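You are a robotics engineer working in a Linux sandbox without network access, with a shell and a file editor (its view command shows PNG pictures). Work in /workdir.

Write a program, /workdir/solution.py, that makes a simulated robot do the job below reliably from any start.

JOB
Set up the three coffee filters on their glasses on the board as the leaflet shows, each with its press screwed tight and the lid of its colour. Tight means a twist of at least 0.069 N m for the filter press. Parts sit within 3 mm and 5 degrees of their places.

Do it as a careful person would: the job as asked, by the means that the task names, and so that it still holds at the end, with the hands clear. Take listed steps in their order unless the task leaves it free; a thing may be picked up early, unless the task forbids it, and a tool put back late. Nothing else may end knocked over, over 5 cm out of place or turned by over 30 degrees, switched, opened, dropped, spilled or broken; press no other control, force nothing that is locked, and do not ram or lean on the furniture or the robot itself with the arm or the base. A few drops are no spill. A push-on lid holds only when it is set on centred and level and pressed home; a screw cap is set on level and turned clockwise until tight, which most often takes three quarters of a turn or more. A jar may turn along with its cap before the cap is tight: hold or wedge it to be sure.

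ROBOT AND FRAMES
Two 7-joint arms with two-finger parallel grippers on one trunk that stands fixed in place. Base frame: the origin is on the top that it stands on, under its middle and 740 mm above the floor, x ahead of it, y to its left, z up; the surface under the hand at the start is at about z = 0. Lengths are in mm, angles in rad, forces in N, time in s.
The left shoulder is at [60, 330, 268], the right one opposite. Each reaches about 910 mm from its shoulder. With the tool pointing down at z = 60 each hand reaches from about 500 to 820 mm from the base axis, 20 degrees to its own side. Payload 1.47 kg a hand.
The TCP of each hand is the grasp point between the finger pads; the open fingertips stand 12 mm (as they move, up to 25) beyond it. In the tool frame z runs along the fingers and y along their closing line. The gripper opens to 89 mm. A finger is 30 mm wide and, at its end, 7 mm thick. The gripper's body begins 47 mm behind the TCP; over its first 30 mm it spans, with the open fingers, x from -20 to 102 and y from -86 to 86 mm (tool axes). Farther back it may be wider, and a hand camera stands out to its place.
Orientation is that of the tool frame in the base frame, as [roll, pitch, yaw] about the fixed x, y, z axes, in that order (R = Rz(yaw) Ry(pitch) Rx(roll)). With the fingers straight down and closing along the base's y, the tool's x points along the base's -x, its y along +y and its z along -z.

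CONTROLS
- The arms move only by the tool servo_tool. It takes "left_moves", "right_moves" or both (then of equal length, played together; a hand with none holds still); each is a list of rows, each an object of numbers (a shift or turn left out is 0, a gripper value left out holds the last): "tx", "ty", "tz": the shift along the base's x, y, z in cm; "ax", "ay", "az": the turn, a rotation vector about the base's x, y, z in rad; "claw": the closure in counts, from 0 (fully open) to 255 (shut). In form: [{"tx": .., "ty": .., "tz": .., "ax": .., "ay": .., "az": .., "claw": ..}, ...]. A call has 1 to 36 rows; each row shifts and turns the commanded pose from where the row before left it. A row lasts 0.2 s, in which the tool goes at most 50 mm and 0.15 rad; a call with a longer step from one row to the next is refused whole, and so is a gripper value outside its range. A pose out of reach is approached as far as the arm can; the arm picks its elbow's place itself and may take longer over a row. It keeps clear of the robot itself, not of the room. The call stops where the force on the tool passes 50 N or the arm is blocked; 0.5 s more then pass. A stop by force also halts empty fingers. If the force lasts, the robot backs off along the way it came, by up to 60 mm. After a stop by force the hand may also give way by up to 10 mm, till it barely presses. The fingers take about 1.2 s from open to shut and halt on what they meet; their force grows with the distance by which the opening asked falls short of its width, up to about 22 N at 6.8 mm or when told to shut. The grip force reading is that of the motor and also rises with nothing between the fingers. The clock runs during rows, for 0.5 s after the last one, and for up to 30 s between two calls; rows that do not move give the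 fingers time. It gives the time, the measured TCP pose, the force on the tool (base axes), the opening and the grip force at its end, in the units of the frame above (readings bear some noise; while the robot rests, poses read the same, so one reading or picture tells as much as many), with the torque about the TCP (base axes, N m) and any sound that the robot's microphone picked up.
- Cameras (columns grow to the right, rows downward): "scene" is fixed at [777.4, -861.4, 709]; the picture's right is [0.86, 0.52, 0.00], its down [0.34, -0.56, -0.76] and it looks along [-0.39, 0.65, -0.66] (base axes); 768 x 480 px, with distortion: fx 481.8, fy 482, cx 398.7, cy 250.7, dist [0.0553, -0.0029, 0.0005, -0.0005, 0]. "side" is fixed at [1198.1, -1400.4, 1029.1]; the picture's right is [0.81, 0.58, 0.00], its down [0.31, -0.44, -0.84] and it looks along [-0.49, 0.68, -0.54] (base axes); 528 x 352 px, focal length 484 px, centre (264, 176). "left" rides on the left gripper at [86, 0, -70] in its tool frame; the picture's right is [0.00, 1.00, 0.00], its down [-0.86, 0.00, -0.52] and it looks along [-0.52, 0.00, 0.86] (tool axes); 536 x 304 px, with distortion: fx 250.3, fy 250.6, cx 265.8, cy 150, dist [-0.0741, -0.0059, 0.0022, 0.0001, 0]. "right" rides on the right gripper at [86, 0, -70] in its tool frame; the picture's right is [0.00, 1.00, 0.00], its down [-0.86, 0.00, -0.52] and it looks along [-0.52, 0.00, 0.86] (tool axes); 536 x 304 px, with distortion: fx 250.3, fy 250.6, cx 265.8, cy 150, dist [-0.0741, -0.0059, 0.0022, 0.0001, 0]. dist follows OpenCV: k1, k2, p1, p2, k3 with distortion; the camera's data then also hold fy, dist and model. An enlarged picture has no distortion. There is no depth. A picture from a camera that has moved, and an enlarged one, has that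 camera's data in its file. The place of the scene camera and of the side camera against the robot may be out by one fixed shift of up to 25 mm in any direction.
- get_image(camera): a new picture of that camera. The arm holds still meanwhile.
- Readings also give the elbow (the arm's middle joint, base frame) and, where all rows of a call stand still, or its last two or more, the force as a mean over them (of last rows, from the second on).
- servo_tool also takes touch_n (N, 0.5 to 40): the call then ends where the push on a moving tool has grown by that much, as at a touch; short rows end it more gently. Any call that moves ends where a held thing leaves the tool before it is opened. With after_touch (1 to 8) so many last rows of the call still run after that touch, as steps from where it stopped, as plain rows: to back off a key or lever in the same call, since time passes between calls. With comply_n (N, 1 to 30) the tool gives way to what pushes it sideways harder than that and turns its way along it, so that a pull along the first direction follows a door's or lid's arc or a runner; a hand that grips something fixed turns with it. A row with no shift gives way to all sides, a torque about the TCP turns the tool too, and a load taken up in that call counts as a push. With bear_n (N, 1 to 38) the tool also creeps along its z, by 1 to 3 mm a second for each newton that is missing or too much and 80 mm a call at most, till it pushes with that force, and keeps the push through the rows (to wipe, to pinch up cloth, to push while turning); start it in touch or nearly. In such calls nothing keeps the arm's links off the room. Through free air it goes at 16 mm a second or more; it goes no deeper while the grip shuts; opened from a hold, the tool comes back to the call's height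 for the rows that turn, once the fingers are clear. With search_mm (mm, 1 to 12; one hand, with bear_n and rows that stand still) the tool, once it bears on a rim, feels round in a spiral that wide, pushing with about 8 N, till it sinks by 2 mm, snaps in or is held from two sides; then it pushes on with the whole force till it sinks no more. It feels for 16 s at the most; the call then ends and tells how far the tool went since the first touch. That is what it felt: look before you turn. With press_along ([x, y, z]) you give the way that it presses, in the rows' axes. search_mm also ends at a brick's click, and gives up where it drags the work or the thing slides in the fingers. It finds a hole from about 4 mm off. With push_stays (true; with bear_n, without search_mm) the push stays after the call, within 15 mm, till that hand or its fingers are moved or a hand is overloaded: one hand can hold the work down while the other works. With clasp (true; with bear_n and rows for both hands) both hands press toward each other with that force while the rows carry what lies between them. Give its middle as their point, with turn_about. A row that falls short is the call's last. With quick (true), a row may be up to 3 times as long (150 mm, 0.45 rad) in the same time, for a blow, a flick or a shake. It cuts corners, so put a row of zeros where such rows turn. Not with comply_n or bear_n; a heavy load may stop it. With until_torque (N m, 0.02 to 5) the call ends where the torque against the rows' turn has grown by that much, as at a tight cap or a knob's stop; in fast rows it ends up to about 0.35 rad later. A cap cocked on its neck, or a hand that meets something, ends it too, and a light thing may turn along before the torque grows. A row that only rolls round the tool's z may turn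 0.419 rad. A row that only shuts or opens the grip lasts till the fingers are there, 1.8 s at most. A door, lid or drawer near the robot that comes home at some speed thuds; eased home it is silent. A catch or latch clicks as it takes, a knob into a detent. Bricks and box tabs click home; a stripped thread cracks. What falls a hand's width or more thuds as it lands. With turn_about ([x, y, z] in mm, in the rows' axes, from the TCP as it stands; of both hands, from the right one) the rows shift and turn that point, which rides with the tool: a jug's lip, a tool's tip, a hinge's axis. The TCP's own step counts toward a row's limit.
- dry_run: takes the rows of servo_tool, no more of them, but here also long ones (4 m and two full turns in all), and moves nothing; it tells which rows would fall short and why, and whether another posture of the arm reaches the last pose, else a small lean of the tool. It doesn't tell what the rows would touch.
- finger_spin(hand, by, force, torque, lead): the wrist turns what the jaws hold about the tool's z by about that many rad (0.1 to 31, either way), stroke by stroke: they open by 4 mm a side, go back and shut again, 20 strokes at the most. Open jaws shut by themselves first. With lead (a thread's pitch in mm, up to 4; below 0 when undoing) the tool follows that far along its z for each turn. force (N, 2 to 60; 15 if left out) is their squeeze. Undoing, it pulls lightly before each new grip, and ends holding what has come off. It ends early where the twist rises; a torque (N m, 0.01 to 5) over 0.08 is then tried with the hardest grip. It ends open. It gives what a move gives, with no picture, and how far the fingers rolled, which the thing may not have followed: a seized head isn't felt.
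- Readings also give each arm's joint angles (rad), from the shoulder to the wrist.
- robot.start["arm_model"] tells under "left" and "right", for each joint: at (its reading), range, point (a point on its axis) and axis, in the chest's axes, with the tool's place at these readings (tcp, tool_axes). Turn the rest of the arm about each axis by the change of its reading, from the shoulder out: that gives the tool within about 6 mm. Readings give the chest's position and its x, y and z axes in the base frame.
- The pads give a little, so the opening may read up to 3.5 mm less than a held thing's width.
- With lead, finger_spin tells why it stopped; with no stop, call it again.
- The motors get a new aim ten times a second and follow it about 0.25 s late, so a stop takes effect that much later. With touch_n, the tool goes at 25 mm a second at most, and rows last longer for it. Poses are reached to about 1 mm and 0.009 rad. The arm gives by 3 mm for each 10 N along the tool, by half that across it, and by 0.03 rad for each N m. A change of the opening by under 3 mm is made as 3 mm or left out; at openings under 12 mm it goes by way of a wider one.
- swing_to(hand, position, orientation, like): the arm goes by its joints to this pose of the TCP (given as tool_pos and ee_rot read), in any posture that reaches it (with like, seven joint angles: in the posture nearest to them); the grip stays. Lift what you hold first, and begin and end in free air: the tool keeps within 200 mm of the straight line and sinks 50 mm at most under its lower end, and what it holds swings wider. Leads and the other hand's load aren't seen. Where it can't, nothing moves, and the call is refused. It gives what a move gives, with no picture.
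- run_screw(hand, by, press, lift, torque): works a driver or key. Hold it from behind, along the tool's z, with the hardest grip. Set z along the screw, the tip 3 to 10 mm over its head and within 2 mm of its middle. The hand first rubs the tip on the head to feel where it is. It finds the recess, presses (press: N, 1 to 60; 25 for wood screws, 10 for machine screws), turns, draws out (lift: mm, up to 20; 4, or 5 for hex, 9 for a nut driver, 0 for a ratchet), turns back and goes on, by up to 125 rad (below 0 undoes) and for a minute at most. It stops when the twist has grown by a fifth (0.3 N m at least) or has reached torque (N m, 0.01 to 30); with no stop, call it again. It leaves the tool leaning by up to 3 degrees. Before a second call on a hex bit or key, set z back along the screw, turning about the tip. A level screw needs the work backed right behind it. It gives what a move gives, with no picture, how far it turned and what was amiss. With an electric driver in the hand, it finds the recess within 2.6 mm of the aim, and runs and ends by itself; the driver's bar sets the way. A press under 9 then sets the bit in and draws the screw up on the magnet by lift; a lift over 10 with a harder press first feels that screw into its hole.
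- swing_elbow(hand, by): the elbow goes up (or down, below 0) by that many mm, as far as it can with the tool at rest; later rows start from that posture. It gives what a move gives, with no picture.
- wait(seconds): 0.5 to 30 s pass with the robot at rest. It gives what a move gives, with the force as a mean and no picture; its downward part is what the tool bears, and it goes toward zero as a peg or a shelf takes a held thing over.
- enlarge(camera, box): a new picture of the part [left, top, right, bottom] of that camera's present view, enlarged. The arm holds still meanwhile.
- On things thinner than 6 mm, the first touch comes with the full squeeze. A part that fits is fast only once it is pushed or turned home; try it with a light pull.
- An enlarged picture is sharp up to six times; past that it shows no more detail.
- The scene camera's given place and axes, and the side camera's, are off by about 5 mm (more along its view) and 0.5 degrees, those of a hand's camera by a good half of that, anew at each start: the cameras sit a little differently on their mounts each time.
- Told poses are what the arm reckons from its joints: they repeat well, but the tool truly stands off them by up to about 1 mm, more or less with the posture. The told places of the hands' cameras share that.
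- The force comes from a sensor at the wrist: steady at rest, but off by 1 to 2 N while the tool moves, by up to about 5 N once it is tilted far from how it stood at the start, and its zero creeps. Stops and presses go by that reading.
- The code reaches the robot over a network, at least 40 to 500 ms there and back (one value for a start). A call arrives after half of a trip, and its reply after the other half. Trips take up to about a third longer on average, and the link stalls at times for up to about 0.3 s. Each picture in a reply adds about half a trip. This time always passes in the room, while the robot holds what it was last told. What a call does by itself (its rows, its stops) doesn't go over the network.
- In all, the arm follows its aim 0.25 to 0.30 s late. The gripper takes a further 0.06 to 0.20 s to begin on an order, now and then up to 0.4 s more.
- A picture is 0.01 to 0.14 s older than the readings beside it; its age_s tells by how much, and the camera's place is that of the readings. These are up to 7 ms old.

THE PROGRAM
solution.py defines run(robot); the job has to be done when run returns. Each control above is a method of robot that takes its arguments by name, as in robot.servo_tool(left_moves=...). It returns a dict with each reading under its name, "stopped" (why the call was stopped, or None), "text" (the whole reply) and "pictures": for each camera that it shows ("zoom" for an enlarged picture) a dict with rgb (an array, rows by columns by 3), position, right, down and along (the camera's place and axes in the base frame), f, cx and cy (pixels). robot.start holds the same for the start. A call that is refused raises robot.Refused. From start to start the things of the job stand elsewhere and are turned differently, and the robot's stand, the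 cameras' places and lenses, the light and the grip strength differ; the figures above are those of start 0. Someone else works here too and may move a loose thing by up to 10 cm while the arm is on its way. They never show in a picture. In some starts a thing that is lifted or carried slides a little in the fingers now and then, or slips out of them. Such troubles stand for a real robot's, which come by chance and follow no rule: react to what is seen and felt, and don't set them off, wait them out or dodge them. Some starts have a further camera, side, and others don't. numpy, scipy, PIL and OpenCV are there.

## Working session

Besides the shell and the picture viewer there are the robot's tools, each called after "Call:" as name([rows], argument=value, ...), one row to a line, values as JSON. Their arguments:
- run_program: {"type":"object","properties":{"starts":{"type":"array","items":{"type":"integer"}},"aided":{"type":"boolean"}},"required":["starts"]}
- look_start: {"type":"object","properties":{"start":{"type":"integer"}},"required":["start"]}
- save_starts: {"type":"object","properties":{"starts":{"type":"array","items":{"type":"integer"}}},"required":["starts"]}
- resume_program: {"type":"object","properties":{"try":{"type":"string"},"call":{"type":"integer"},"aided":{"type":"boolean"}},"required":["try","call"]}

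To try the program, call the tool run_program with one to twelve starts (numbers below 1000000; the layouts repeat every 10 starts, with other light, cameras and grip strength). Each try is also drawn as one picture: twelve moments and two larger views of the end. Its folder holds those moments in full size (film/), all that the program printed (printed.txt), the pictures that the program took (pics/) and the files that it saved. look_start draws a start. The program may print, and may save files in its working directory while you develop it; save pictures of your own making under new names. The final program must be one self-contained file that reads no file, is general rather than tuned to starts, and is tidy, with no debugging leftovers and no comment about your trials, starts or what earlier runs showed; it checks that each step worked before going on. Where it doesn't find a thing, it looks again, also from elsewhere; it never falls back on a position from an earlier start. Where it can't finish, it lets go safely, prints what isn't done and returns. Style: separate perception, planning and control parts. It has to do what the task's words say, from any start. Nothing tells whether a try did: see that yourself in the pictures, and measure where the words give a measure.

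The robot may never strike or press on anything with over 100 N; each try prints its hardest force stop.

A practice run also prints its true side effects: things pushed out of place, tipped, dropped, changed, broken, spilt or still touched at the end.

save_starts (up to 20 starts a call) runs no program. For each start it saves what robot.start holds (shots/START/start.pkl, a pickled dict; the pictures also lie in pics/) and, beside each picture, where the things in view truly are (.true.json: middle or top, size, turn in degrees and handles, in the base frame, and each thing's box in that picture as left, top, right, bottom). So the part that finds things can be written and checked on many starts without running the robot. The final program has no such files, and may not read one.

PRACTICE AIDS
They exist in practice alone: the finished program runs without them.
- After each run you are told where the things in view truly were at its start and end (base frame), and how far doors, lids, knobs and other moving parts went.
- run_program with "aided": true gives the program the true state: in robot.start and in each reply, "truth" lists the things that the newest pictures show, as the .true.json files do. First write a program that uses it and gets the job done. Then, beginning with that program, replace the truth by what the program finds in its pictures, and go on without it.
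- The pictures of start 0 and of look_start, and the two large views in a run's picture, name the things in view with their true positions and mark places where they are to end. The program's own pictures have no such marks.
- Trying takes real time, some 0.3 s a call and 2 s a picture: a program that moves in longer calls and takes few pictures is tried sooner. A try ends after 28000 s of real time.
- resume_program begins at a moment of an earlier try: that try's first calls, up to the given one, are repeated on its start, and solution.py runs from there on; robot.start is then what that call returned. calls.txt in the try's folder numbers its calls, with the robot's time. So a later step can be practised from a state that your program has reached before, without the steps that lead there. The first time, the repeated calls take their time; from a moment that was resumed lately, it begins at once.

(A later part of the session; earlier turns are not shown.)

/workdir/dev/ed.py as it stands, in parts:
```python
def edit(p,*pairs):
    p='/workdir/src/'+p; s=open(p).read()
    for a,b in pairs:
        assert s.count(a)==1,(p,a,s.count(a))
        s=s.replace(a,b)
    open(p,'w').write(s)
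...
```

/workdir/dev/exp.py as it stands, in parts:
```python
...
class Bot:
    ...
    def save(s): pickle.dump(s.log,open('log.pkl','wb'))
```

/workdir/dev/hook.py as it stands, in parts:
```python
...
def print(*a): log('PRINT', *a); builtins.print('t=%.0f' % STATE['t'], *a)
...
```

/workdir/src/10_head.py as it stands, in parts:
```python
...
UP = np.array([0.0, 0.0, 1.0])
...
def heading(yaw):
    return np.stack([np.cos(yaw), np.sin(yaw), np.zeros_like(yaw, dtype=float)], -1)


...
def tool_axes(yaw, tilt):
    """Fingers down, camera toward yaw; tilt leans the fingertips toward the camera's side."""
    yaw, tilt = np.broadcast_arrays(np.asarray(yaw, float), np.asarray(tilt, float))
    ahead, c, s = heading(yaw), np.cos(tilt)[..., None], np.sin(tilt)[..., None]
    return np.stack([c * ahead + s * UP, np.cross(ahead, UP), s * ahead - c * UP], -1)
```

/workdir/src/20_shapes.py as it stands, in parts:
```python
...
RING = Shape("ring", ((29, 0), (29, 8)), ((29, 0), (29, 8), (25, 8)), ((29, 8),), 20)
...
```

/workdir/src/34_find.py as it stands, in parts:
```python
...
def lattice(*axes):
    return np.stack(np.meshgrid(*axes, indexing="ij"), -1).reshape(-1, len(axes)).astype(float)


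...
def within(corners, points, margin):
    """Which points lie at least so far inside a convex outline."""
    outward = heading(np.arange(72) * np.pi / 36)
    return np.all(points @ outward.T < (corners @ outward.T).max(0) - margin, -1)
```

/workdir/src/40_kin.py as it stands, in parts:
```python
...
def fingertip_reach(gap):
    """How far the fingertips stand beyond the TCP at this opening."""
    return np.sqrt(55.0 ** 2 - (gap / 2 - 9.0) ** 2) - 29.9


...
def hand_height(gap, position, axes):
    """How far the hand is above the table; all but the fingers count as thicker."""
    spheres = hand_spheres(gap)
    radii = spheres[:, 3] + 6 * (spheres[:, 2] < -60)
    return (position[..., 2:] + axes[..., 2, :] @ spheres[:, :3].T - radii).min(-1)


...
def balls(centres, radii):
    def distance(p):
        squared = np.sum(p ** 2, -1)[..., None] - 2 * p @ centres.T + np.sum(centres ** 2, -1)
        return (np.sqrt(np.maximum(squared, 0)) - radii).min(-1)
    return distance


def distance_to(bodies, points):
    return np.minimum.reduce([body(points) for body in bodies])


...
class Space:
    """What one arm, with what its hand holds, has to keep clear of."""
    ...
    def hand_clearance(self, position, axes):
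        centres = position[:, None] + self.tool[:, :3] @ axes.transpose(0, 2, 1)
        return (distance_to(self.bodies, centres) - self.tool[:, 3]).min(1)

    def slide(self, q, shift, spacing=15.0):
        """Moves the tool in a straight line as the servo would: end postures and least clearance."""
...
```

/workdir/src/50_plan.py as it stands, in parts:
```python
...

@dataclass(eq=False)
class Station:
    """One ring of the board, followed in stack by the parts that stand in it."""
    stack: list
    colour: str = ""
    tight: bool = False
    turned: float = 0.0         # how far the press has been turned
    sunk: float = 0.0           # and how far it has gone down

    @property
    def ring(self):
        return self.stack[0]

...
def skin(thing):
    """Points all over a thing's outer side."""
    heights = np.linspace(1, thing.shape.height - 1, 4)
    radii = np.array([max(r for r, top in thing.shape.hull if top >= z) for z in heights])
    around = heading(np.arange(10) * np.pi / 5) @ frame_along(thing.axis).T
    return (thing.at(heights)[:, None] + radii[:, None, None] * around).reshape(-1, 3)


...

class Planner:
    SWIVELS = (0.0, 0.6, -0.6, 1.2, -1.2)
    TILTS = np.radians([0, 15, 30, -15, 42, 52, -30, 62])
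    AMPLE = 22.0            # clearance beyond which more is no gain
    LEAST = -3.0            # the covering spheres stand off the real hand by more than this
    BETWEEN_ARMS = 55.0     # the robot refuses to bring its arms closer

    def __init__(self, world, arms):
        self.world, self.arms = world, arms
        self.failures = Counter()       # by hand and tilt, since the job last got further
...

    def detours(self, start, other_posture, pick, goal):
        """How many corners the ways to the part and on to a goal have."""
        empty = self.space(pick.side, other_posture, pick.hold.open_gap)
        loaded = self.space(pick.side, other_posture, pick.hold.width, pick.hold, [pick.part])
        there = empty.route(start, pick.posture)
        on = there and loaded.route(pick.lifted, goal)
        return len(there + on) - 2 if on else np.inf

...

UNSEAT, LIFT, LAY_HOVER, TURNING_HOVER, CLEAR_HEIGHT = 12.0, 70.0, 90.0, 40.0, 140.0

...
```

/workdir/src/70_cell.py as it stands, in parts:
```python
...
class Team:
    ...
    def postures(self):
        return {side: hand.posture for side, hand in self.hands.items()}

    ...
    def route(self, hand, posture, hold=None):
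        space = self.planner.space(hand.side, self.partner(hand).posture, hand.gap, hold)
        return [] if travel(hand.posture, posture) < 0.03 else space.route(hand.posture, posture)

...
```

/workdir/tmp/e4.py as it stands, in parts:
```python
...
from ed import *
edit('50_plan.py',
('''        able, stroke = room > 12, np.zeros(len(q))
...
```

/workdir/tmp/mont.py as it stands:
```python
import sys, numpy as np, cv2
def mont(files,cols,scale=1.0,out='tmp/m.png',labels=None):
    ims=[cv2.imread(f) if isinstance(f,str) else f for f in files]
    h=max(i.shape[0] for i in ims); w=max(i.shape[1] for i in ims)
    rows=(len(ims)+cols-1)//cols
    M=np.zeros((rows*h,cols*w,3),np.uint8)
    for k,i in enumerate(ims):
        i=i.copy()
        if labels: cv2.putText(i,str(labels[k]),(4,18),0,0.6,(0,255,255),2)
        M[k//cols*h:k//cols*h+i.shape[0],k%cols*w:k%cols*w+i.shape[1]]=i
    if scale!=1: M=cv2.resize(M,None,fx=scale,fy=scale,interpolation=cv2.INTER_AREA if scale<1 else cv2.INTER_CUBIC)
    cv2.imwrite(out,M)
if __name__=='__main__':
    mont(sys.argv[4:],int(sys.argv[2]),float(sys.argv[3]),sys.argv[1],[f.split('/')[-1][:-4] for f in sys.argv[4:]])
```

View /tmp/sheet1004.png

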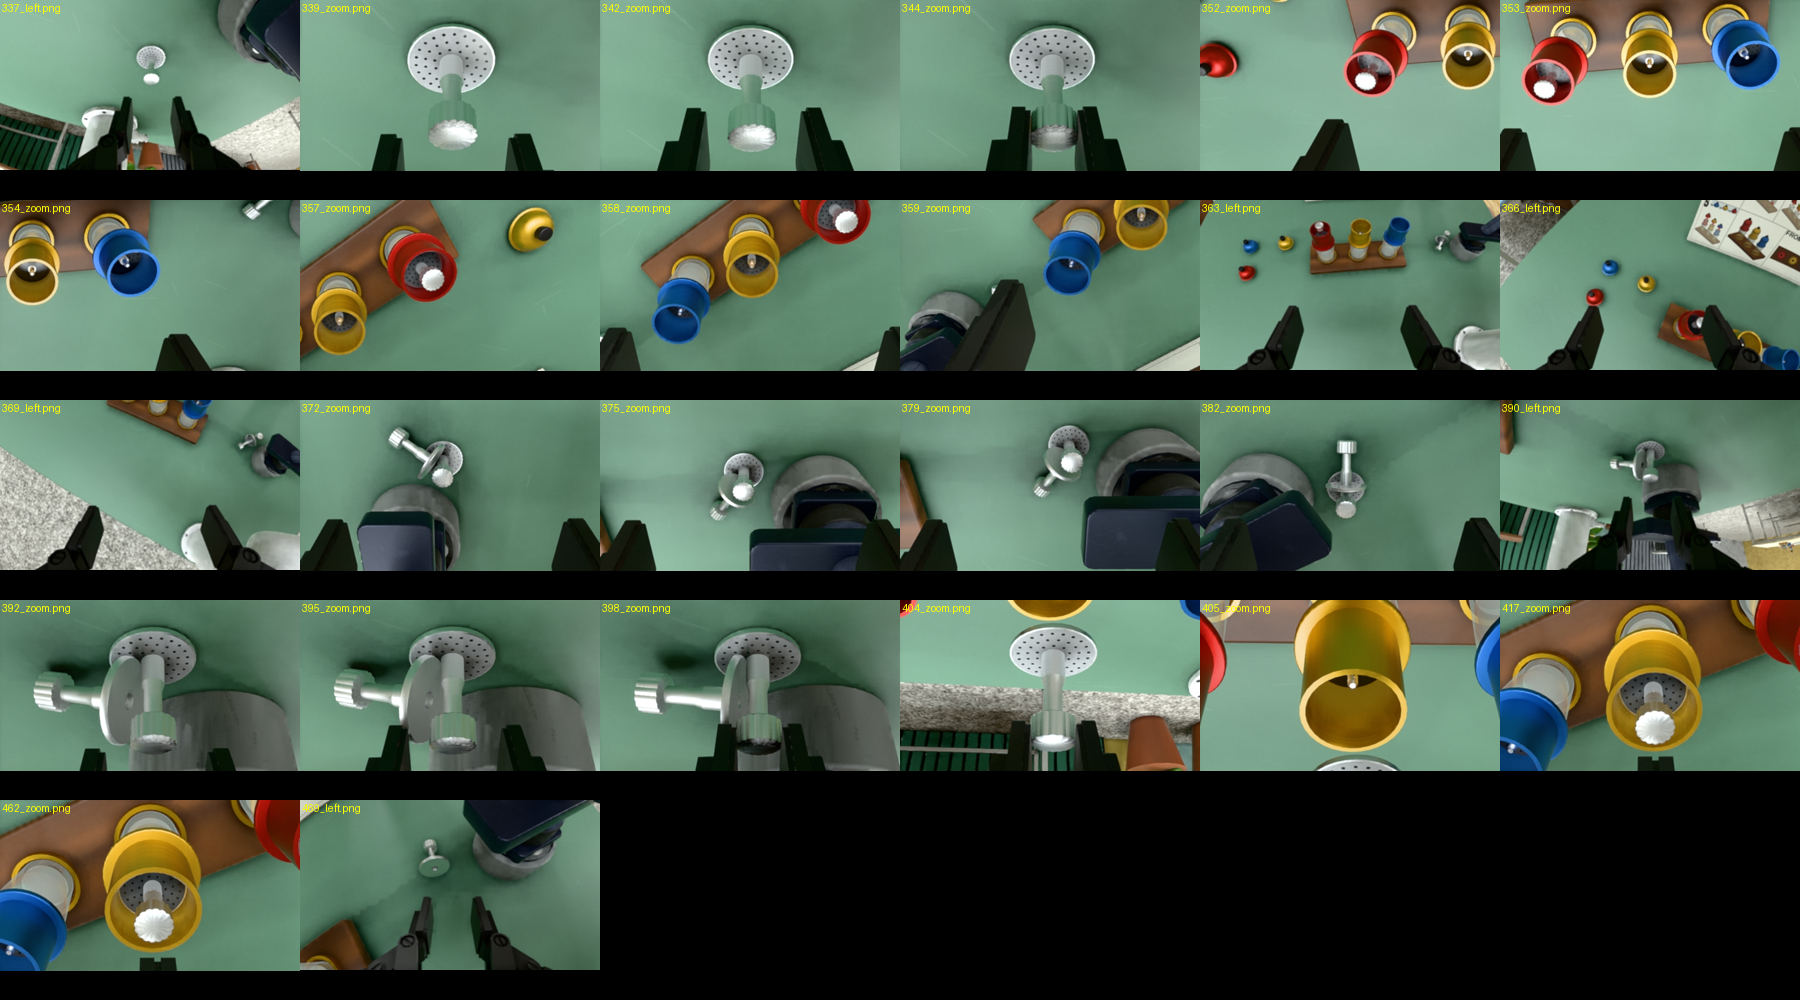

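```bash
cd /workdir && cat dev/lib.py; cat dev/fallen.py; cat dev/x_drop.py; ls runs/053_start1004/pics | grep png | awk -F_ '$1>470' | tr '\n' ' '
```

```text
import sys,glob,json,pickle,time,os
for f in sorted(glob.glob('/workdir/src/*.py')): exec(compile(open(f).read(),f,'exec'))
sys.path.insert(0,'/workdir/dev'); sys.path.insert(0,'/workdir/tmp')
from layouts import truth
from mont import mont
np.set_printoptions(precision=2,suppress=True,linewidth=200)
def start(n): return pickle.load(open(f'/workdir/shots/{n}/start.pkl','rb'))
def loadview(f):
    p=json.load(open(f[:-4]+'.json')); p['rgb']=cv2.imread(f)[...,::-1].copy(); return View(p)
SH={'glass':GLASS,'cup':CUP,'press':PRESS,'lid':LID}
def as_thing(t):
    w=t['name'].split(); sh=SH.get(w[-1])
    return sh and Thing(sh,w[0] if w[0] in COLOURS else 'pale',np.array([*t['centre'][:2],t['foot_top_z'][0]],float))
def true_world(T,table,air):
    w=World(table,air,unknown_below=0)
    for t in T:
        c=np.array(t['centre'])*[1,1,0]; y=np.radians(t['yaw'])
        if t['name']=='leaflet': w.leaflet=Leaflet(c-96*heading(y+np.pi/2),y)
        elif t['name']=='serving board': w.stations=[Station([Thing(RING,'gold',c+UP*20+k*95*heading(y))],col) for k,col in zip((-1,0,1),COLOURS)]
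        else: w.loose.append(as_thing(t))
    return w
def layout_truth(n):
    T={}
    for m in (n%10,n%10+10):
        for t in truth(m): T[(t['name'],tuple(np.round(np.array(t['centre'])/1)))]=t
    out=[]
    for t in T.values():
        if not any(u['name']==t['name'] and np.linalg.norm(np.subtract(u['centre'],t['centre']))<10 for u in out): out.append(t)
    return out
exec(open('dev/lib.py').read())
shape=SH[sys.argv[1]]; N=int(sys.argv[2]); mode=sys.argv[3] if len(sys.argv)>3 else 'free'; lean=shape.leans[-1 if mode=='inv' else 0]
rng=np.random.default_rng(1); res=[]
def surface(g):
    z=np.linspace(0.2,g.shape.height-.2,40); around=heading(np.arange(24)*np.pi/12)@frame_along(g.axis).T
    return (g.at(z)[:,None]+g.shape.radius_at(z)[:,None,None]*around).reshape(-1,3)
def scenario(n,it):
    st=start(n); arms={h:Arm(st['arm_model'][h],np.array([0,0,268.])) for h in HANDS}
    table=table_outline([View(p) for p in st['pictures'].values()])
    w=true_world(layout_truth(n),table,np.zeros((1,3))); P=Planner(w,arms)
    for sh in STEPS[:STEPS.index(shape)]:
        w.loose=[p for p in w.loose if p.shape is not sh]
        for s in w.stations: s.stack.append(Thing(sh,'',s.seat(sh)))
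    q={h:np.array(st[h+'_joint angles']) for h in HANDS}; rests={h:P.rest(h,q[h]) for h in HANDS}
    c=[p for p in w.loose if p.shape is shape]; g=c[it%len(c)]; f0=g.foot.copy()
    B=w.bodies([g],floor=False)+[upright_cylinder(a.shoulder,64,335) for a in arms.values()]
    while True:
        g.axis=leaning(lean,rng.uniform(-np.pi,np.pi) if lean<3 else 0)
        m=f0+rng.uniform(0,1)**2*(w.stations[1].ring.foot*FLAT-f0)+rng.normal(0,50,3)*FLAT+shape.middle_height(g.axis)*UP
        g.foot=m-shape.height/2*g.axis; d=distance_to(B,surface(g)).min()
        if d>0 and (mode!='touch' or d<2) and within(table,m,20): break
    return w,P,g,rests,d
if __name__=='__main__':
  for n in range(10):
    for it in range(N):
        w,P,g,rests,d=scenario(n,it)
        t=time.time(); r=P.relocation(g,rests,rests); s=''
        if r:
            L=P.lay(r.side,r.lifted,rests[other(r.side)],r.hold,[g]); ax=r.hold.tool_pose(g.foot,r.yaw,g.axis)[1]; fl=np.degrees(np.arccos((L.axes@r.hold.axis)[2]))
            s='%s t %4.0f w %.0f hand %3.0f roll %3.0f merit %3.0f | lay lean %3.0f hand %3.0f drop %.0f merit %3.0f %s'%(r.side[0],np.degrees(r.hold.tilt),r.hold.width,np.degrees(np.arcsin(ax[2,0])),np.degrees(np.arcsin(ax[2,1])),r.merit,fl,np.degrees(np.arcsin(L.axes[2,0])),r.hold.thing(L.position,L.axes).level,L.merit,L.spot[:2])
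        res.append(0 if not r else 1 if fl>45 else 2)
        print(n,g.middle[:2].round(),'gap %3.0f'%d,s or 'FAIL','t %.1f'%(time.time()-t),flush=True)
  print(shape.name,mode,'fail/lie/stand',np.bincount(res,minlength=3))
def run(robot):
    job = Job(robot); T, S, W, P = job.team, job.survey, job.world, job.planner
    T.rise(380); S.find_board(S.find_leaflet())
    for side in HANDS: S.calibrate(side)
    S.find_parts(); rng = np.random.default_rng(int(abs(W.stations[0].ring.foot[0])))
    spots = []
    for part in list(W.loose):
        try:
            rests = T.rests(); W.unknown_below = 0
            picks = [p for side in (T.busy, other(T.busy)) for t in (0,) if (p := P.pick(side, T.hands[side].posture, rests[other(side)], part, t))]
            if not picks or picks[0].merit < 10: continue
            pick = picks[0]; hand = T.engage(pick.side, rests); S.unchanged = lambda h: True
            job.take(hand, pick)
            yaw = np.arctan2(hand.axes[1, 0], hand.axes[0, 0]); tilt = np.radians(rng.uniform(55, 80))
            q, ok = hand.arm.follow(hand.posture[None], hand.position, tool_axes(yaw, tilt / 2)[None], 20)
            q, ok = hand.arm.follow(q, hand.position, tool_axes(yaw, tilt)[None], 20)
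            sp = P.space(hand.side, T.partner(hand).posture, 60)
            if not (ok[0] and hand.arm.within_limits(q)[0] and sp.clearance(q)[0] > 5): tilt = 0.3
            hand.glide(hand.position, tool_axes(yaw, tilt)); hand.set_gap(hand.gap + 20); r = hand.call('wait', seconds=2)
            job.load = None; spots.append(part)
            hand.glide(hand.position + 30 * UP, tool_axes(yaw, 0))
            builtins.print('dropped', part, 'tilt %.0f' % np.degrees(tilt))
        except Trouble as e:
            builtins.print('trouble', part, e); job.load = None; T.hands[T.busy].set_gap(80); T.hands[T.busy].back_off()
    data = []; W.loose = []; W.unknown_below = 85; S.views = []
    def keep(v, tag): data.append((tag, {a: b for a, b in vars(v).items() if a not in ('light', 'paint')}, STATE['truth']))
    ground = S.table_points(); need = 0.02 + np.exp(-np.sum((ground - W.stations[1].ring.foot) ** 2, 1) / 450 ** 2); truth = {}
    for i in range(10):
        v = S.explore(ground, need)
        if v:
            keep(S.mask(v), 'wide')
            for t in STATE['truth']: truth[t['name'], tuple(np.round(np.array(t['centre']) / 8))] = t
    for t in truth.values():
        if t['name'] in ('leaflet', 'serving board'): continue
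        builtins.print(t['name'], t['centre'], t['tilt'])
        if t['tilt'] < 5 and rng.random() < 0.6: continue
        c = np.array(t['centre']); seen = []
        for k in range(3):
            gain = lambda cams, axes, side: np.min([np.linalg.norm(cams - p, axis=1) / 200 for p in seen] + [np.ones(len(cams))], 0)
            v = S.look(T.hands.values(), c, 260, gain, np.radians([0, 31, 55]))
            if not v: continue
            hand = [h for h in T.hands.values() if h.mount_error is v.mount_error][0]; seen.append(v.position)
            keep(T.close_up(hand, Thing(replace(GLASS, hull=((45, 90),), outline=((45, 0), (45, 90))), '', c - 45 * UP)), t)
    pickle.dump((data, W.table, W.leaflet.foot, W.leaflet.yaw, [s.ring.foot for s in W.stations]), open('data.pkl', 'wb'))
471_zoom.png 479_zoom.png 480_zoom.png 481_zoom.png 484_zoom.png 485_zoom.png 486_zoom.png 494_left.png 497_left.png 500_right.png 503_zoom.png 507_zoom.png 513_zoom.png 514_zoom.png 515_zoom.png 518_zoom.png 519_zoom.png 520_zoom.png 523_left.png 526_left.png 529_right.png 534_zoom.png 535_zoom.png 536_zoom.png 540_zoom.png 541_zoom.png 542_zoom.png 545_left.png 548_left.png 551_right.png 556_zoom.png 557_zoom.png 558_zoom.png 561_zoom.png 562_zoom.png 563_zoom.png 567_left.png 570_left.png 573_right.png 578_zoom.png 579_zoom.png 580_zoom.png 583_zoom.png 584_zoom.png 585_zoom.png 588_left.png 591_left.png 594_right.png 600_zoom.png 601_zoom.png 602_zoom.png 605_zoom.png 606_zoom.png 607_zoom.png 610_left.png 613_left.png 616_right.png 621_zoom.png 622_zoom.png 623_zoom.png 626_zoom.png 627_zoom.png 628_zoom.png 632_left.png 635_left.png 638_right.png 643_zoom.png 644_zoom.png 645_zoom.png 648_zoom.png 649_zoom.png 650_zoom.png 653_left.png 656_left.png 659_right.png 665_zoom.png 666_zoom.png 667_zoom.png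 670_zoom.png 671_zoom.png 672_zoom.png 675_left.png 679_left.png 682_left.png 687_zoom.png 688_zoom.png 689_zoom.png 692_zoom.png 693_zoom.png 694_zoom.png 698_right.png 701_right.png 706_zoom.png 707_zoom.png 708_zoom.png 711_zoom.png 712_zoom.png 713_zoom.png 716_right.png 719_right.png 724_zoom.png 725_zoom.png 726_zoom.png 729_zoom.png 730_zoom.png 731_zoom.png 735_right.png 738_right.png 743_zoom.png 744_zoom.png 745_zoom.png 748_zoom.png 749_zoom.png 750_zoom.png 753_right.png 756_right.png 
```

```bash
cd /workdir && python - <<'E'
from PIL import Image, ImageDraw
import glob,os
fs=['runs/053_start1004/pics/'+n+'.png' for n in '469_left 471_zoom 494_left 497_left 500_right 503_zoom 507_zoom 523_left 529_right'.split()]
W=536;H=304
n=len(fs);cols=3
im=Image.new('RGB',(W*cols,H*((n+cols-1)//cols)))
for i,f in enumerate(fs):
    a=Image.open(f).convert('RGB');a.thumbnail((W,H));d=ImageDraw.Draw(a);d.text((2,2),os.path.basename(f),fill=(255,255,0));im.paste(a,(i%cols*W,i//cols*H))
im.save('/tmp/sheet1004b.png');print(im.size)
E
cat src/37_fit.py
```

```text
(1608, 912)
# ======================================================================================
# Perception: measuring a thing by its edges
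# ======================================================================================

def hides(thing, eye, points):
    """Which of these points lie behind a thing, as seen from this eye. An upright glass is seen through."""
    shape, frame = thing.shape, frame_along(thing.axis)
    if shape is GLASS and thing.lean < 0.8:
        return np.zeros(len(points), bool)
    way = ((points - thing.foot) @ frame)[:, None] + np.arange(1.5, 90)[:, None] * (unit(eye - points) @ frame)[:, None]
    radius, z = np.hypot(way[..., 0], way[..., 1]), way[..., 2]
    return np.any((radius < shape.radius_at(z) - 0.4) & ((radius >= shape.bore[0]) | (z < shape.bore[1])), 1)


def edges(view, thing, others=()):
    """Points on those rims and sides of a thing that neither it nor the others hide, with their directions."""
    shape, frame = thing.shape, frame_along(thing.axis)
    eye = (view.position - thing.foot) @ frame
    points, directions = [], []
    for radius, z in shape.rims:
        angles = np.linspace(0, 2 * np.pi, int(2.5 * radius), endpoint=False)
        points.append(radius * heading(angles) + z * UP)
        directions.append(heading(angles + np.pi / 2))
    for (low_radius, low), (high_radius, high) in zip(shape.outline, shape.outline[1:]):
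        if high - low < 3:
            continue
        z, slope = np.arange(low + 1, high, 2.5), (high_radius - low_radius) / (high - low)
        radius = low_radius + slope * (z - low)
        cosine = (radius + slope * (eye[2] - z)) / (np.hypot(*eye[:2]) + 1e-6)
        z, radius, cosine = (x[np.abs(cosine) < 1] for x in (z, radius, cosine))
        for sign in (-1, 1):
            outward = heading(np.arctan2(eye[1], eye[0]) + sign * np.arccos(cosine))
            points.append(radius[:, None] * outward + z[:, None] * UP)
            directions.append(slope * outward + UP)
    points, directions = thing.foot + np.vstack(points) @ frame.T, np.vstack(directions) @ frame.T
    hidden = np.any([hides(body, view.position, points) for body in {thing, *others}], 0)
    return np.stack([points, directions])[:, ~hidden]


def traces(view, points, directions):
    """The pixels of these edges, and what the edge field should hold there."""
    pixels = view.project(points)
    x, y = unit(view.project(points + 0.1 * directions) - pixels).T
    return pixels, np.column_stack([x * x - y * y, 2 * x * y])


def support(view, pixels, expected, blur):
    """How clearly the picture shows each of these edges (-1 to 1); blur is in pixels."""
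    return np.sum(np.nan_to_num(sample(view.edge_field(round(max(0.8, blur), 1)), pixels)) * expected, -1)


def edge_score(view, thing, moves, pivot, blur):
    """A function that rates amounts of small moves of a thing by how well its edges then lie on the picture's."""
    points, directions = edges(view, thing)
    seen = view.sees(points)
    if seen.sum() < min(0.3 * len(seen), 30):
        return None
    points, blur = points[seen], blur * view.pixels_per_mm(thing.middle)
    pixels, expected = traces(view, points, directions[seen])
    motion = np.array([view.project(points + move[:3] + np.cross(move[3:], points - pivot)) - pixels for move in moves])
    return lambda amounts: support(view, pixels + np.tensordot(amounts, motion, 1), expected, blur).mean(-1)


def evidence(views, part, known):
    """How many more edge points of a picture are accounted for with this part than by the known things alone.

    Edges that it should show but that are missing count against it, as do those that it should hide.
    """
    def worth(view, lines):
        if not lines.size:
            return 0.0
        (pixels, expected), scale = traces(view, *lines), view.pixels_per_mm(part.middle)
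        crowding = np.exp(-cdist(pixels, pixels, "sqeuclidean") / (2 * scale ** 2)).sum(1)
        return np.sum((support(view, pixels, expected, 0.5 * scale) - 0.3) / crowding)

    gains = []
    for view in views:
        own = edges(view, part, known)
        rest = np.hstack([own[:, :0], *(edges(view, thing, known) for thing in known)])
        rest = rest[:, view.shows(view.project(rest[0]))] if known else rest
        both = np.hstack([own[:, view.sees(own[0])], rest[:, ~hides(part, view.position, rest[0])]])
        gains.append(worth(view, both) - worth(view, rest))
    return np.mean(gains)


def fit(views, thing, shifts, tilts=(), pivot=None, grain=1.0):
    """Moves a thing till its edges lie on the pictures': the moved thing and the match (0 to 1).

    shifts holds (direction, range in mm) and tilts (axis through the pivot, range in rad);
    the search goes in steps of about grain mm.
    """
    pivot = thing.middle if pivot is None else pivot
    moves = grain * np.array([[*d, 0, 0, 0] for d, _ in shifts] + [[0, 0, 0, *(0.025 * a)] for a, _ in tilts])
    ranges = np.array([r for _, r in shifts] + [r / 0.025 for _, r in tilts]) / grain + 1e-6
    match = 0.0
    for blur, coarse in ((0.7, True), (0.35, False), (0.35, False)):
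        scores = [score for view in views if (score := edge_score(view, thing, moves, pivot, blur * grain))]
        if not scores:
            return thing, 0.0

        def mean_score(amounts):
            return np.mean([score(amounts) for score in scores], 0)

        start = np.zeros(len(moves))
        if coarse:
            grid = lattice(*(np.arange(-int(r), int(r) + 1) for r in ranges))
            start = grid[np.argmax(mean_score(grid))]
        amounts, match = climb(mean_score, start, 0.5, 1 if coarse else 4)
        shift, rotation = amounts @ moves[:, :3], turn(amounts @ moves[:, 3:])
        thing = replace(thing, foot=pivot + shift + rotation @ (thing.foot - pivot), axis=rotation @ thing.axis)
    return thing, match


GOOD_MATCH, LEAST_EVIDENCE, AMPLE_EVIDENCE = 0.25, 9, 18


def slide_fit(views, thing, reach):
    """A fit in which the thing only slides and turns on what it rests on."""
    turning = [(UP, 0.15)] if np.hypot(*thing.axis[:2]) > 0.1 else []
    return fit(views, thing, [((1, 0, 0), reach), ((0, 1, 0), reach)], turning)


def free_fit(views, thing, grains=(1.0,)):
    """A fit in which the thing may also rise and tip."""
    match = 0.0
    for grain in grains:
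        tipping = [(axis, 0.075 * grain) for axis in frame_along(thing.axis).T[:2]]
        thing, match = fit(views, thing, [(axis, 2 * grain) for axis in np.eye(3)], tipping, grain=grain)
    return thing, match


def measure(view, thing, reach):
    """A thing found again within so many mm at its known height, or None."""
    found, match = slide_fit([view], thing, reach)
    return found if match > GOOD_MATCH else None


def sits(views, thing, known):
    """Whether a thing stands upright just where it should among the known ones."""
    upright, _ = fit(views, thing, [(axis, 3) for axis in np.eye(3)])
    leant, _ = free_fit(views, thing, (1.5, 1.0))
    weight = evidence(views, upright, known)
    return (weight > 0 and np.all(np.abs(upright.foot - thing.foot) < 3.5)
            and (leant.lean < 0.06 or evidence(views, leant, known) < weight + LEAST_EVIDENCE))


def identify(views, kinds, near, known, level=None):
    """A part of one of these kinds, other than the known things, whose middle is near this point; or None.

    Given the level of a top, the ways to rest on that are tried before all other poses.
    """
    def seen_likeness(shape, colour, middles, axis):
        scores, shares = np.stack([likeness(view, shape, colour, middles, axis) for view in views], 1)
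        return (scores * shares).sum(0) / (shares.sum(0) + 0.25)

    def best_fit(poses, fitting):
        guesses = []
        for shape, colour, axis, middles in poses:
            scores = seen_likeness(shape, colour, middles, axis) * (middles[:, 2] > shape.middle_height(axis) - 4)
            guesses.append((scores.max(), Thing.about(shape, colour, middles[scores.argmax()], axis)))
        fits = [fitting(guess)[0] for score, guess in sorted(guesses, key=lambda g: -g[0])[:20] if score > 0.3]
        fits = [found for found in fits if found.level > -5 and not any(coincide(found, thing) for thing in known)]
        return max(((found, evidence(views, found, known)) for found in fits), key=lambda f: f[1], default=(None, 0.0))

    part, weight = None, 0.0
    if level is not None:
        about = near * FLAT + lattice(*[np.arange(-20, 21, 4)] * 2, (level,))
        resting = [(shape, colour, axis, about + shape.middle_height(axis) * UP)
                   for shape, colour in kinds for axis in shape.resting_axes(24)]
        part, weight = best_fit(resting, lambda guess: slide_fit(views, guess, 4))
    if weight < AMPLE_EVIDENCE:
        about = near + lattice(*[np.arange(-24, 25, 6)] * 3)
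        axes = [leaning(np.arccos(1 - i / 45), 2.4 * i) for i in range(91)]
        leant, its_weight = best_fit([(shape, colour, axis, about) for shape, colour in kinds for axis in axes],
                                     lambda guess: free_fit(views, guess, (2.5, 1.0)))
        if its_weight > max(weight, 0) + LEAST_EVIDENCE:
            return leant
    return part if weight > LEAST_EVIDENCE / 2 else None


def coincide(one, another):
    return one.shape is another.shape and np.linalg.norm(one.middle - another.middle) < 0.6 * one.shape.radius + 8


def calibrate(views, rings):
    """Sets the mount error that these views share so that all agree on the row of rings; returns the rings.

    The priors are the stated errors of a hand's camera. Returns None if too few rings are seen.
    """
    def feet(x, y, yaw):
        return np.array([x, y, RING.seat]) + RING_SPACING * np.outer((-1, 0, 1), heading(yaw))

    def misses(unknowns):
        error[:] = unknowns[:6] * prior
        tops = feet(*unknowns[6:]) + RING.height * UP
        off = [(view.project(tops[i]) - pixel) / view.pixels_per_mm(tops[i]) for view, i, pixel in sightings]
        return np.concatenate([*off, 0.25 * unknowns[:6]])

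    error, prior = views[0].mount_error, np.array([3.0, 3.0, 5.0, 0.005, 0.005, 0.005])
    for reach in (12, 3):
        sightings = [(view, i, view.project(found.top)) for view in views for i, ring in enumerate(rings)
                     if (found := measure(view, ring, reach))]
        if len(sightings) < 8 or len({i for _, i, _ in sightings}) < len(rings):
            return None
        start = [*error / prior, *rings[1].foot[:2], np.arctan2(*(rings[2].foot - rings[0].foot)[1::-1])]
        solution = least_squares(misses, start, loss="soft_l1", f_scale=0.7).x
        error[:] = solution[:6] * prior
        rings = [replace(ring, foot=foot) for ring, foot in zip(rings, feet(*solution[6:]))]
    return rings
```

View /tmp/sheet1004b.png

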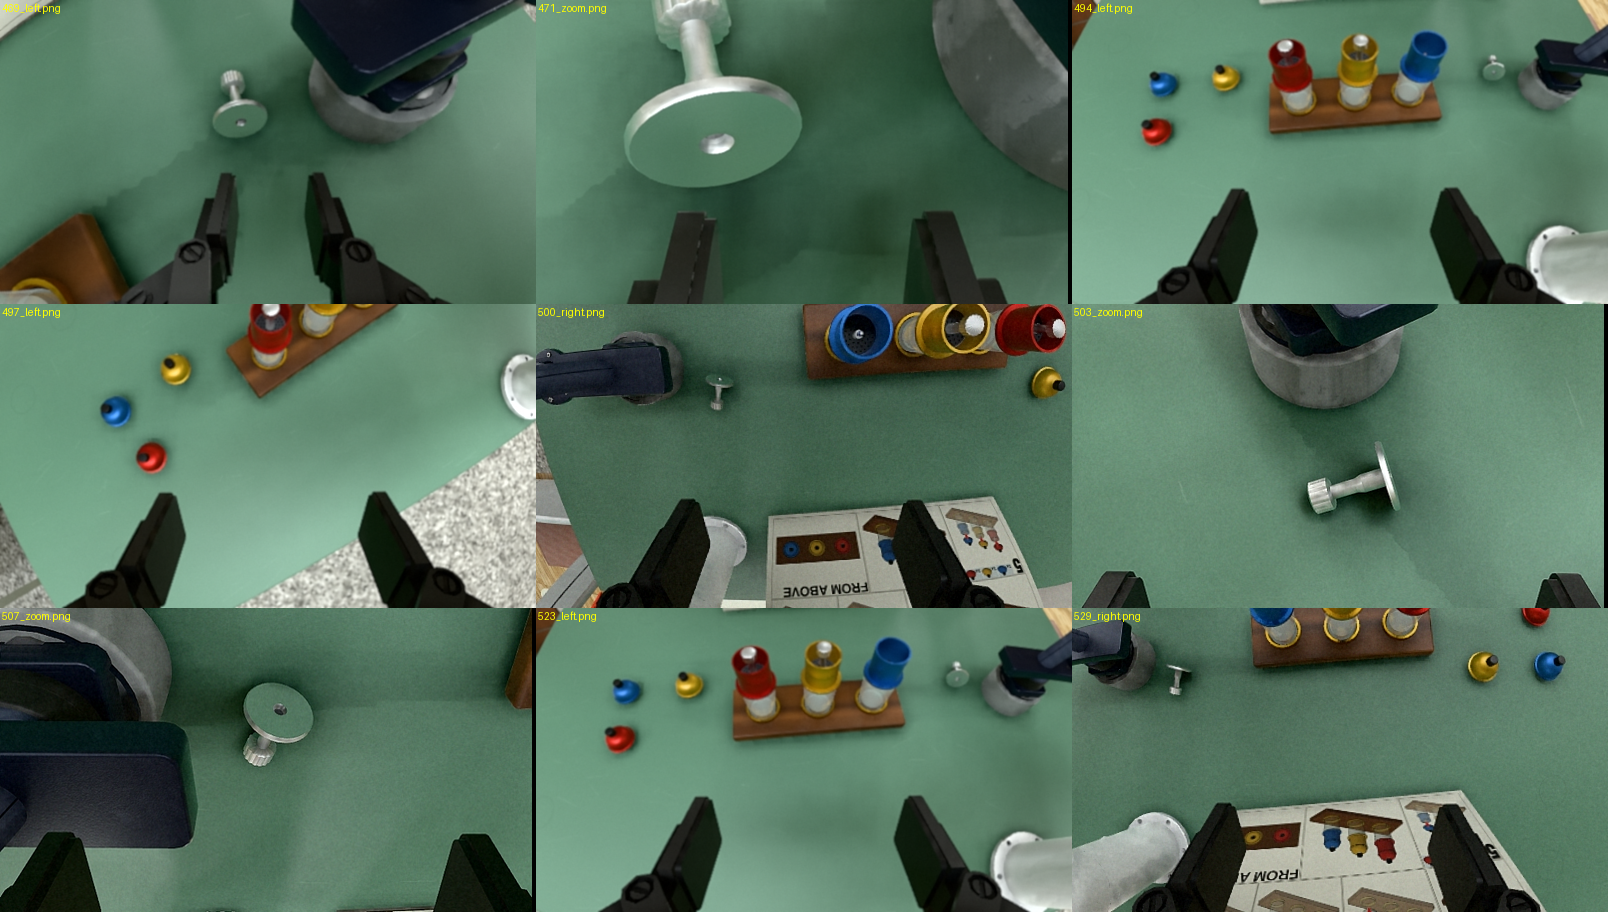

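```bash
cd /workdir && nproc && (for s in press lid cup glass; do for m in free touch; do (OMP_NUM_THREADS=1 timeout 560 python dev/fallen.py $s 6 $m > /tmp/f_${s}_$m.txt 2>&1 &) ; done; done; sleep 240; tail -qn1 /tmp/f_*.txt; grep -H FAIL /tmp/f_*.txt | cut -c8-)
```

```text
2
1 [ 278. -117.] gap  86 l t   75 w 48 hand -21 roll  12 merit  12 | lay lean  12 hand  63 drop 0 merit  10 [ 290. -110.] t 18.2
1 [ 65. -58.] gap   0 r t -105 w 60 hand  -8 roll -12 merit  10 | lay lean  97 hand  -8 drop -0 merit -10 [ 410. -110.] t 39.7
3 [ 528. -106.] gap   9 l t  -35 w 52 hand  51 roll  -0 merit  15 | lay lean   0 hand -35 drop -0 merit  17 [470. 220.] t 6.7
3 [602. -70.] gap   1 r t  -65 w 53 hand  20 roll  12 merit   6 | lay lean  14 hand -51 drop 0 merit   8 [ 470. -140.] t 7.4
2 [584.  49.] gap  25 r t -125 w 52 hand  -2 roll -10 merit  16 | lay lean 123 hand  -2 drop 0 merit -11 [380. 160.] t 25.9
1 [564. 107.] gap   1 l t   85 w 52 hand -37 roll  10 merit   6 | lay lean  32 hand  53 drop 4 merit   4 [470. 220.] t 5.8
2 [211.  45.] gap   2 l t -105 w 40 hand  -2 roll  -0 merit  12 | lay lean 103 hand  -2 drop 0 merit -10 [440. 160.] t 16.2
2 [390. -96.] gap   1 l t -105 w 40 hand  -2 roll  -0 merit  16 | lay lean 103 hand  -2 drop 0 merit  -9 [440. 160.] t 5.7
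glass_free.txt:2 [ 889. -173.] gap 134 FAIL t 6.9
glass_free.txt:2 [568. -78.] gap   7 FAIL t 2.1
glass_touch.txt:0 [231.  70.] gap   0 FAIL t 3.2
glass_touch.txt:2 [656. -81.] gap   2 FAIL t 2.2
```

```bash
cd /workdir && cat dev/why2.py | head -40; cat dev/x_slip.py; cat dev/x_corner.py; cat dev/ed.py
```

```text
exec(open('dev/lib.py').read())
shape=SH[sys.argv[1]]; x,y=map(float,sys.argv[2:4]); n=int(sys.argv[4]) if len(sys.argv)>4 else 1
st=start(n); arms={h:Arm(st['arm_model'][h],np.array([0,0,268.])) for h in HANDS}
table=table_outline([View(p) for p in st['pictures'].values()])
w=true_world(layout_truth(n),table,np.zeros((1,3))); P=Planner(w,arms); g=Thing(shape,'pale',np.array([x,y,0.])); w.loose=[g]
for sh in STEPS[:STEPS.index(shape)]:
    for s in w.stations: s.stack.append(Thing(sh,'',s.seat(sh)))
q0={h:np.array(st[h+'_joint angles']) for h in HANDS}; rests={h:P.rest(h,q0[h]) for h in HANDS}; s=w.stations[1]
print(rests)
for side in HANDS:
  for tilt in P.TILTS:
    o=rests[other(side)]; pk=P.pick(side,rests[side],o,g,tilt)
    if not pk: print(side,round(np.degrees(tilt)),'no pick'); continue
    pl=P.place(side,pk.lifted,o,pk.hold,s.seat(shape),s.stack,[g])
    if not pl: print(side,round(np.degrees(tilt)),'no place'); continue
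    e=P.space(side,o,open_gap(shape)); l=P.space(side,o,shape.width,pk.hold,[g]); t=time.time()
    r1=e.route(rests[side],pk.posture); r2=l.route(pk.lifted,pl.posture)
    print(side,round(np.degrees(tilt)),'merit %.0f %.0f'%(pk.merit,pl.merit),pk.posture,'routes',r1 and len(r1),r2 and len(r2),'t %.1f'%(time.time()-t))


# ---- practice harness: lets parts go at random moments of the carry ----
_jinit = Job.__init__
def jinit(self, robot):
    _jinit(self, robot); STATE['job'] = self; STATE['dropped'] = Counter(); STATE['fuse'] = None
    STATE['rng'] = np.random.default_rng(int(abs(float(robot.start['pictures']['scene']['f']) * 1000)) + SEED)
Job.__init__ = jinit
_take = Job.take
def take(self, pick, rests):
    rng = STATE['rng']; shape = pick.part.shape
    STATE['fuse'] = rng.choice(FUSES) if pick.part.standing and shape.name in DROP and STATE['dropped'][shape] < PER_SHAPE and rng.random() < 0.6 else None
    return _take(self, pick, rests)
Job.take = take
_call2 = Hand.call
def call(self, control, **k):
    job = STATE.get('job')
    if job and job.load and STATE['fuse'] is not None and control in ('servo_tool', 'swing_to') and 'claw' not in str(k):
        STATE['fuse'] -= 1
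        if STATE['fuse'] <= 0:
            rng = STATE['rng']; STATE['fuse'] = None; STATE['dropped'][job.load.part.shape] += 1
            claw = max(0, round(255 * (1 - (self.gap + 7) / FULL_GAP))); d = rng.normal(0, 1, 3) * [1.0, 1.0, 0.1]; a = rng.normal(0, 0.04, 2)
            if 'touch_n' in k or self.position[2] > 150 and control == 'servo_tool': d, a = d * 0.12, a * 0.3
            row = dict(tx=float(d[0]), ty=float(d[1]), tz=abs(float(d[2])), ax=float(a[0]), ay=float(a[1]))
            _call2(self, 'servo_tool', **{self.side + '_moves': [row, dict(row, claw=claw), row, row, {}]})
            _call2(self, 'servo_tool', **{self.side + '_moves': [{'claw': 255}]}); self.aim, self.aim_axes = self.position, self.axes
            return {'stopped': 'DROP %s at %s' % (job.load.part, self.position)}
    return _call2(self, control, **k)
Hand.call = call
SEED, PER_SHAPE, DROP, FUSES = 0, 1, ('glass', 'cup', 'press', 'lid'), (3, 3, 3, 4, 4, 5, 6)


# ---- practice harness: parts are moved in corner holds ----
_holds = Planner.holds_for
_transfer = Job.transfer
DONE = set()
def transfer(self, shape, stations):
    if (shape, len(stations)) not in DONE and (shape in (LID, PRESS) or len(stations) == 3):
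        DONE.add((shape, len(stations)))
        short = SHORT[len(stations) - 1]
        def holds_for(planner, part):
            r = [e for e in _holds(planner, part) if abs(e[0] - (40 + 60 * short)) < 0.1] if part.standing else _holds(planner, part)
            log('CORNER', part, short, len(r)); return r
        Planner.holds_for = holds_for
        parts = sorted((p for p in self.world.loose if p.shape is shape), key=lambda p: -min(np.linalg.norm(p.foot - h.arm.shoulder) for h in self.team.hands.values()))
        try: return self.relocate(parts)
        finally: Planner.holds_for = _holds
    return _transfer(self, shape, stations)
Job.transfer = transfer
SHORT = (-0.3, 0.0, 0.15)
def edit(p,*pairs):
    p='/workdir/src/'+p; s=open(p).read()
    for a,b in pairs:
        assert s.count(a)==1,(p,a,s.count(a))
        s=s.replace(a,b)
    open(p,'w').write(s)
def between(p,a,b,new):
    p='/workdir/src/'+p; s=open(p).read(); assert s.count(a)==1,(p,a,s.count(a)); i=s.index(a); j=s.index(b,i) if b else len(s)
    open(p,'w').write(s[:i]+new+s[j:])
```

```bash
cd /workdir && sleep 330; for f in /tmp/f_*.txt; do echo $f $(wc -l < $f) $(grep -c FAIL $f); done; grep -H FAIL /tmp/f_*.txt | cut -c8-; pgrep -f fallen.py | wc -l; sed -n '/^def within/,/^$/p;/^def lattice/,/^$/p;/^def explains/,/^$/p;/^def apart/,/^$/p' src/3*.py
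```

```text
/tmp/f_cup_free.txt 16 0
/tmp/f_cup_touch.txt 17 0
/tmp/f_glass_free.txt 57 7
/tmp/f_glass_touch.txt 46 3
/tmp/f_lid_free.txt 43 0
/tmp/f_lid_touch.txt 22 0
/tmp/f_press_free.txt 37 1
/tmp/f_press_touch.txt 35 2
glass_free.txt:2 [ 889. -173.] gap 134 FAIL t 6.9
glass_free.txt:2 [568. -78.] gap   7 FAIL t 2.1
glass_free.txt:3 [890. -53.] gap  83 FAIL t 7.8
glass_free.txt:4 [ 671. -110.] gap   3 FAIL t 2.0
glass_free.txt:6 [546. 351.] gap  13 FAIL t 2.4
glass_free.txt:7 [587. 314.] gap   3 FAIL t 2.3
glass_free.txt:7 [578. 245.] gap  11 FAIL t 2.3
glass_touch.txt:0 [231.  70.] gap   0 FAIL t 3.2
glass_touch.txt:2 [656. -81.] gap   2 FAIL t 2.2
glass_touch.txt:5 [763. -78.] gap   1 FAIL t 2.3
press_free.txt:3 [-21. 277.] gap   8 FAIL t 8.3
press_touch.txt:3 [-15.  74.] gap   1 FAIL t 3.9
press_touch.txt:4 [ 69. -11.] gap   2 FAIL t 4.0
0
def lattice(*axes):
    return np.stack(np.meshgrid(*axes, indexing="ij"), -1).reshape(-1, len(axes)).astype(float)

def apart(one, another):
    """How far two things are from each other, as seen from above."""
    return np.linalg.norm((one.middle - another.middle)[:2])

def explains(part, sign):
    """Whether a part accounts for a sign on the chart."""
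    return part.colour == sign.colour and apart(part, sign) < (16 if part.standing else 20)

def within(corners, points, margin):
    """Which points lie at least so far inside a convex outline."""
    outward = heading(np.arange(72) * np.pi / 36)
    return np.all(points @ outward.T < (corners @ outward.T).max(0) - margin, -1)
```

```bash
cd /workdir && git status >/dev/null 2>&1; cp -r src src_053 && python - <<'E'
import sys; sys.path.insert(0,'dev')
from ed import edit
edit('50_plan.py',
('''class Planner:
    SWIVELS''','''@dataclass
class Push:
    side: str
    position: np.ndarray    # the tool's pose beside the part
    axes: np.ndarray
    stroke: np.ndarray
    posture: np.ndarray     # from where the hand goes in along its fingers
    merit: float


class Planner:
    SWIVELS'''),
('''    def detours(self, start, other_posture, pick, goal):''','''    def push(self, side, start, other_posture, part):
        """The best way for these shut fingertips to push a part toward open ground, or None."""
        space = self.space(side, other_posture, 0, without=[part], floor=False)
        ways = heading(np.arange(16) * np.pi / 8)
        track = skin(part) + np.linspace(0, PUSH_LENGTH, 8)[:, None, None, None] * ways[:, None]
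        leeway = distance_to(space.bodies + [space.own_base], track).min(-1)
        ends = part.middle + PUSH_LENGTH * ways
        free = (leeway.min(0) > min(leeway[0, 0], 8) - 3) & within(self.world.table, ends, 50)
        gains = 0.3 * np.minimum(leeway[-1], 100) + 5 * np.abs(ways @ part.axis)     # across its axis it would roll
        way, yaw, tilt, height = lattice(np.nonzero(free)[0], np.arange(12) * np.pi / 6, (-0.35, 0, 0.35, 0.7),
                                         (5, RING.seat + 4)).T
        way, axes = way.astype(int), tool_axes(yaw, tilt)
        position = part.middle - fingertip_reach(0) * axes[:, :, 2]
        position += np.outer(part.level * (part.level > 10) + height - hand_height(0, position, axes), UP)
        itself, backs = Space(space.arm, [balls(*beads(part))], 0), np.arange(12, 70, 3)
        clear = np.array([itself.hand_clearance(position - back * ways[way], axes) > 4 for back in backs])
        position -= backs[clear.argmax(0), None] * ways[way]
        meets = itself.hand_clearance(position + 14 * ways[way], axes) < -3
        able = np.nonzero(clear.any(0) & meets & (space.hand_clearance(position, axes) >= self.LEAST))[0]
        q, which = self.postures(side, position[able], axes[able], (0.0, 0.7, -0.7))
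        if not len(q):
            return None
        which = able[which]
        strokes = (PUSH_LENGTH + 8) * ways[way[which]]
        backed, room_in = space.slide(q, -LAY_HOVER * axes[which, :, 2])
        pushed, room_along = space.slide(q, strokes)
        _, room_out = space.slide(pushed, -LAY_HOVER * axes[which, :, 2])
        merit = (self.merit(np.minimum.reduce([room_in, room_along, room_out]), backed, start)
                 + gains[way[which]] - 6 * np.abs(tilt[which]) - 0.3 * height[which])
        for i in np.argsort(-merit)[:6]:
            if merit[i] > -np.inf and self.space(side, other_posture, 0).route(start, backed[i]):
                return Push(side, position[which[i]], axes[which[i]], strokes[i], backed[i], merit[i])
        return None

    def detours(self, start, other_posture, pick, goal):'''),
('''UNSEAT, LIFT, LAY_HOVER, TURNING_HOVER, CLEAR_HEIGHT = 12.0, 70.0, 90.0, 40.0, 140.0''',
 '''UNSEAT, LIFT, LAY_HOVER, TURNING_HOVER, CLEAR_HEIGHT, PUSH_LENGTH = 12.0, 70.0, 90.0, 40.0, 140.0, 60.0'''),
)
E
grep -n "heights = np.linspace(0, held" -B2 -A3 src/70_cell.py; cat src/30_view.py | sed -n 1,30p
```

```text
57-        bodies = [hand.fingers(), *MAST, *(body for another in near for body in solid(another))]
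58-        if held:
59:            heights = np.linspace(0, held.shape.height, 9)
60-            bodies.append(balls(held.at(heights), held.shape.radius_at(np.clip(heights, 1, heights[-1] - 1))))
61-        view.shade(bodies)
62-        return view
# ======================================================================================
# Perception: pictures and their colours
# ======================================================================================

class View:
    """A picture with the camera that took it.

    mount_error is the shift and turn, in the camera's axes, by which its told place is wrong;
    all views of one camera share it, so that a calibration mends the earlier ones too.
    """
    COARSE = 6

    def __init__(self, picture, mount_error=np.zeros(6)):
        self.rgb = np.ascontiguousarray(picture["rgb"][..., :3])
        self.told_position = np.array(picture["position"], float)
        self.told_axes = Rotation.from_matrix([picture["right"], picture["down"], picture["along"]]).as_matrix()
        self.mount_error = mount_error
        self.focal = np.array([picture["f"], picture.get("fy", picture["f"])], float)
        self.centre = np.array([picture["cx"], picture["cy"]], float)
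        self.lens = np.array(picture.get("dist", np.zeros(5)), float)
        self.size = np.array(self.rgb.shape[1::-1])
        self.depth = np.full(self.size[::-1] // self.COARSE + 2, 1e4, np.float32)
        self.edge_fields = {}

    @property
    def position(self):
        return self.told_position + self.mount_error[:3] @ self.told_axes

    @property
    def axes(self):
```

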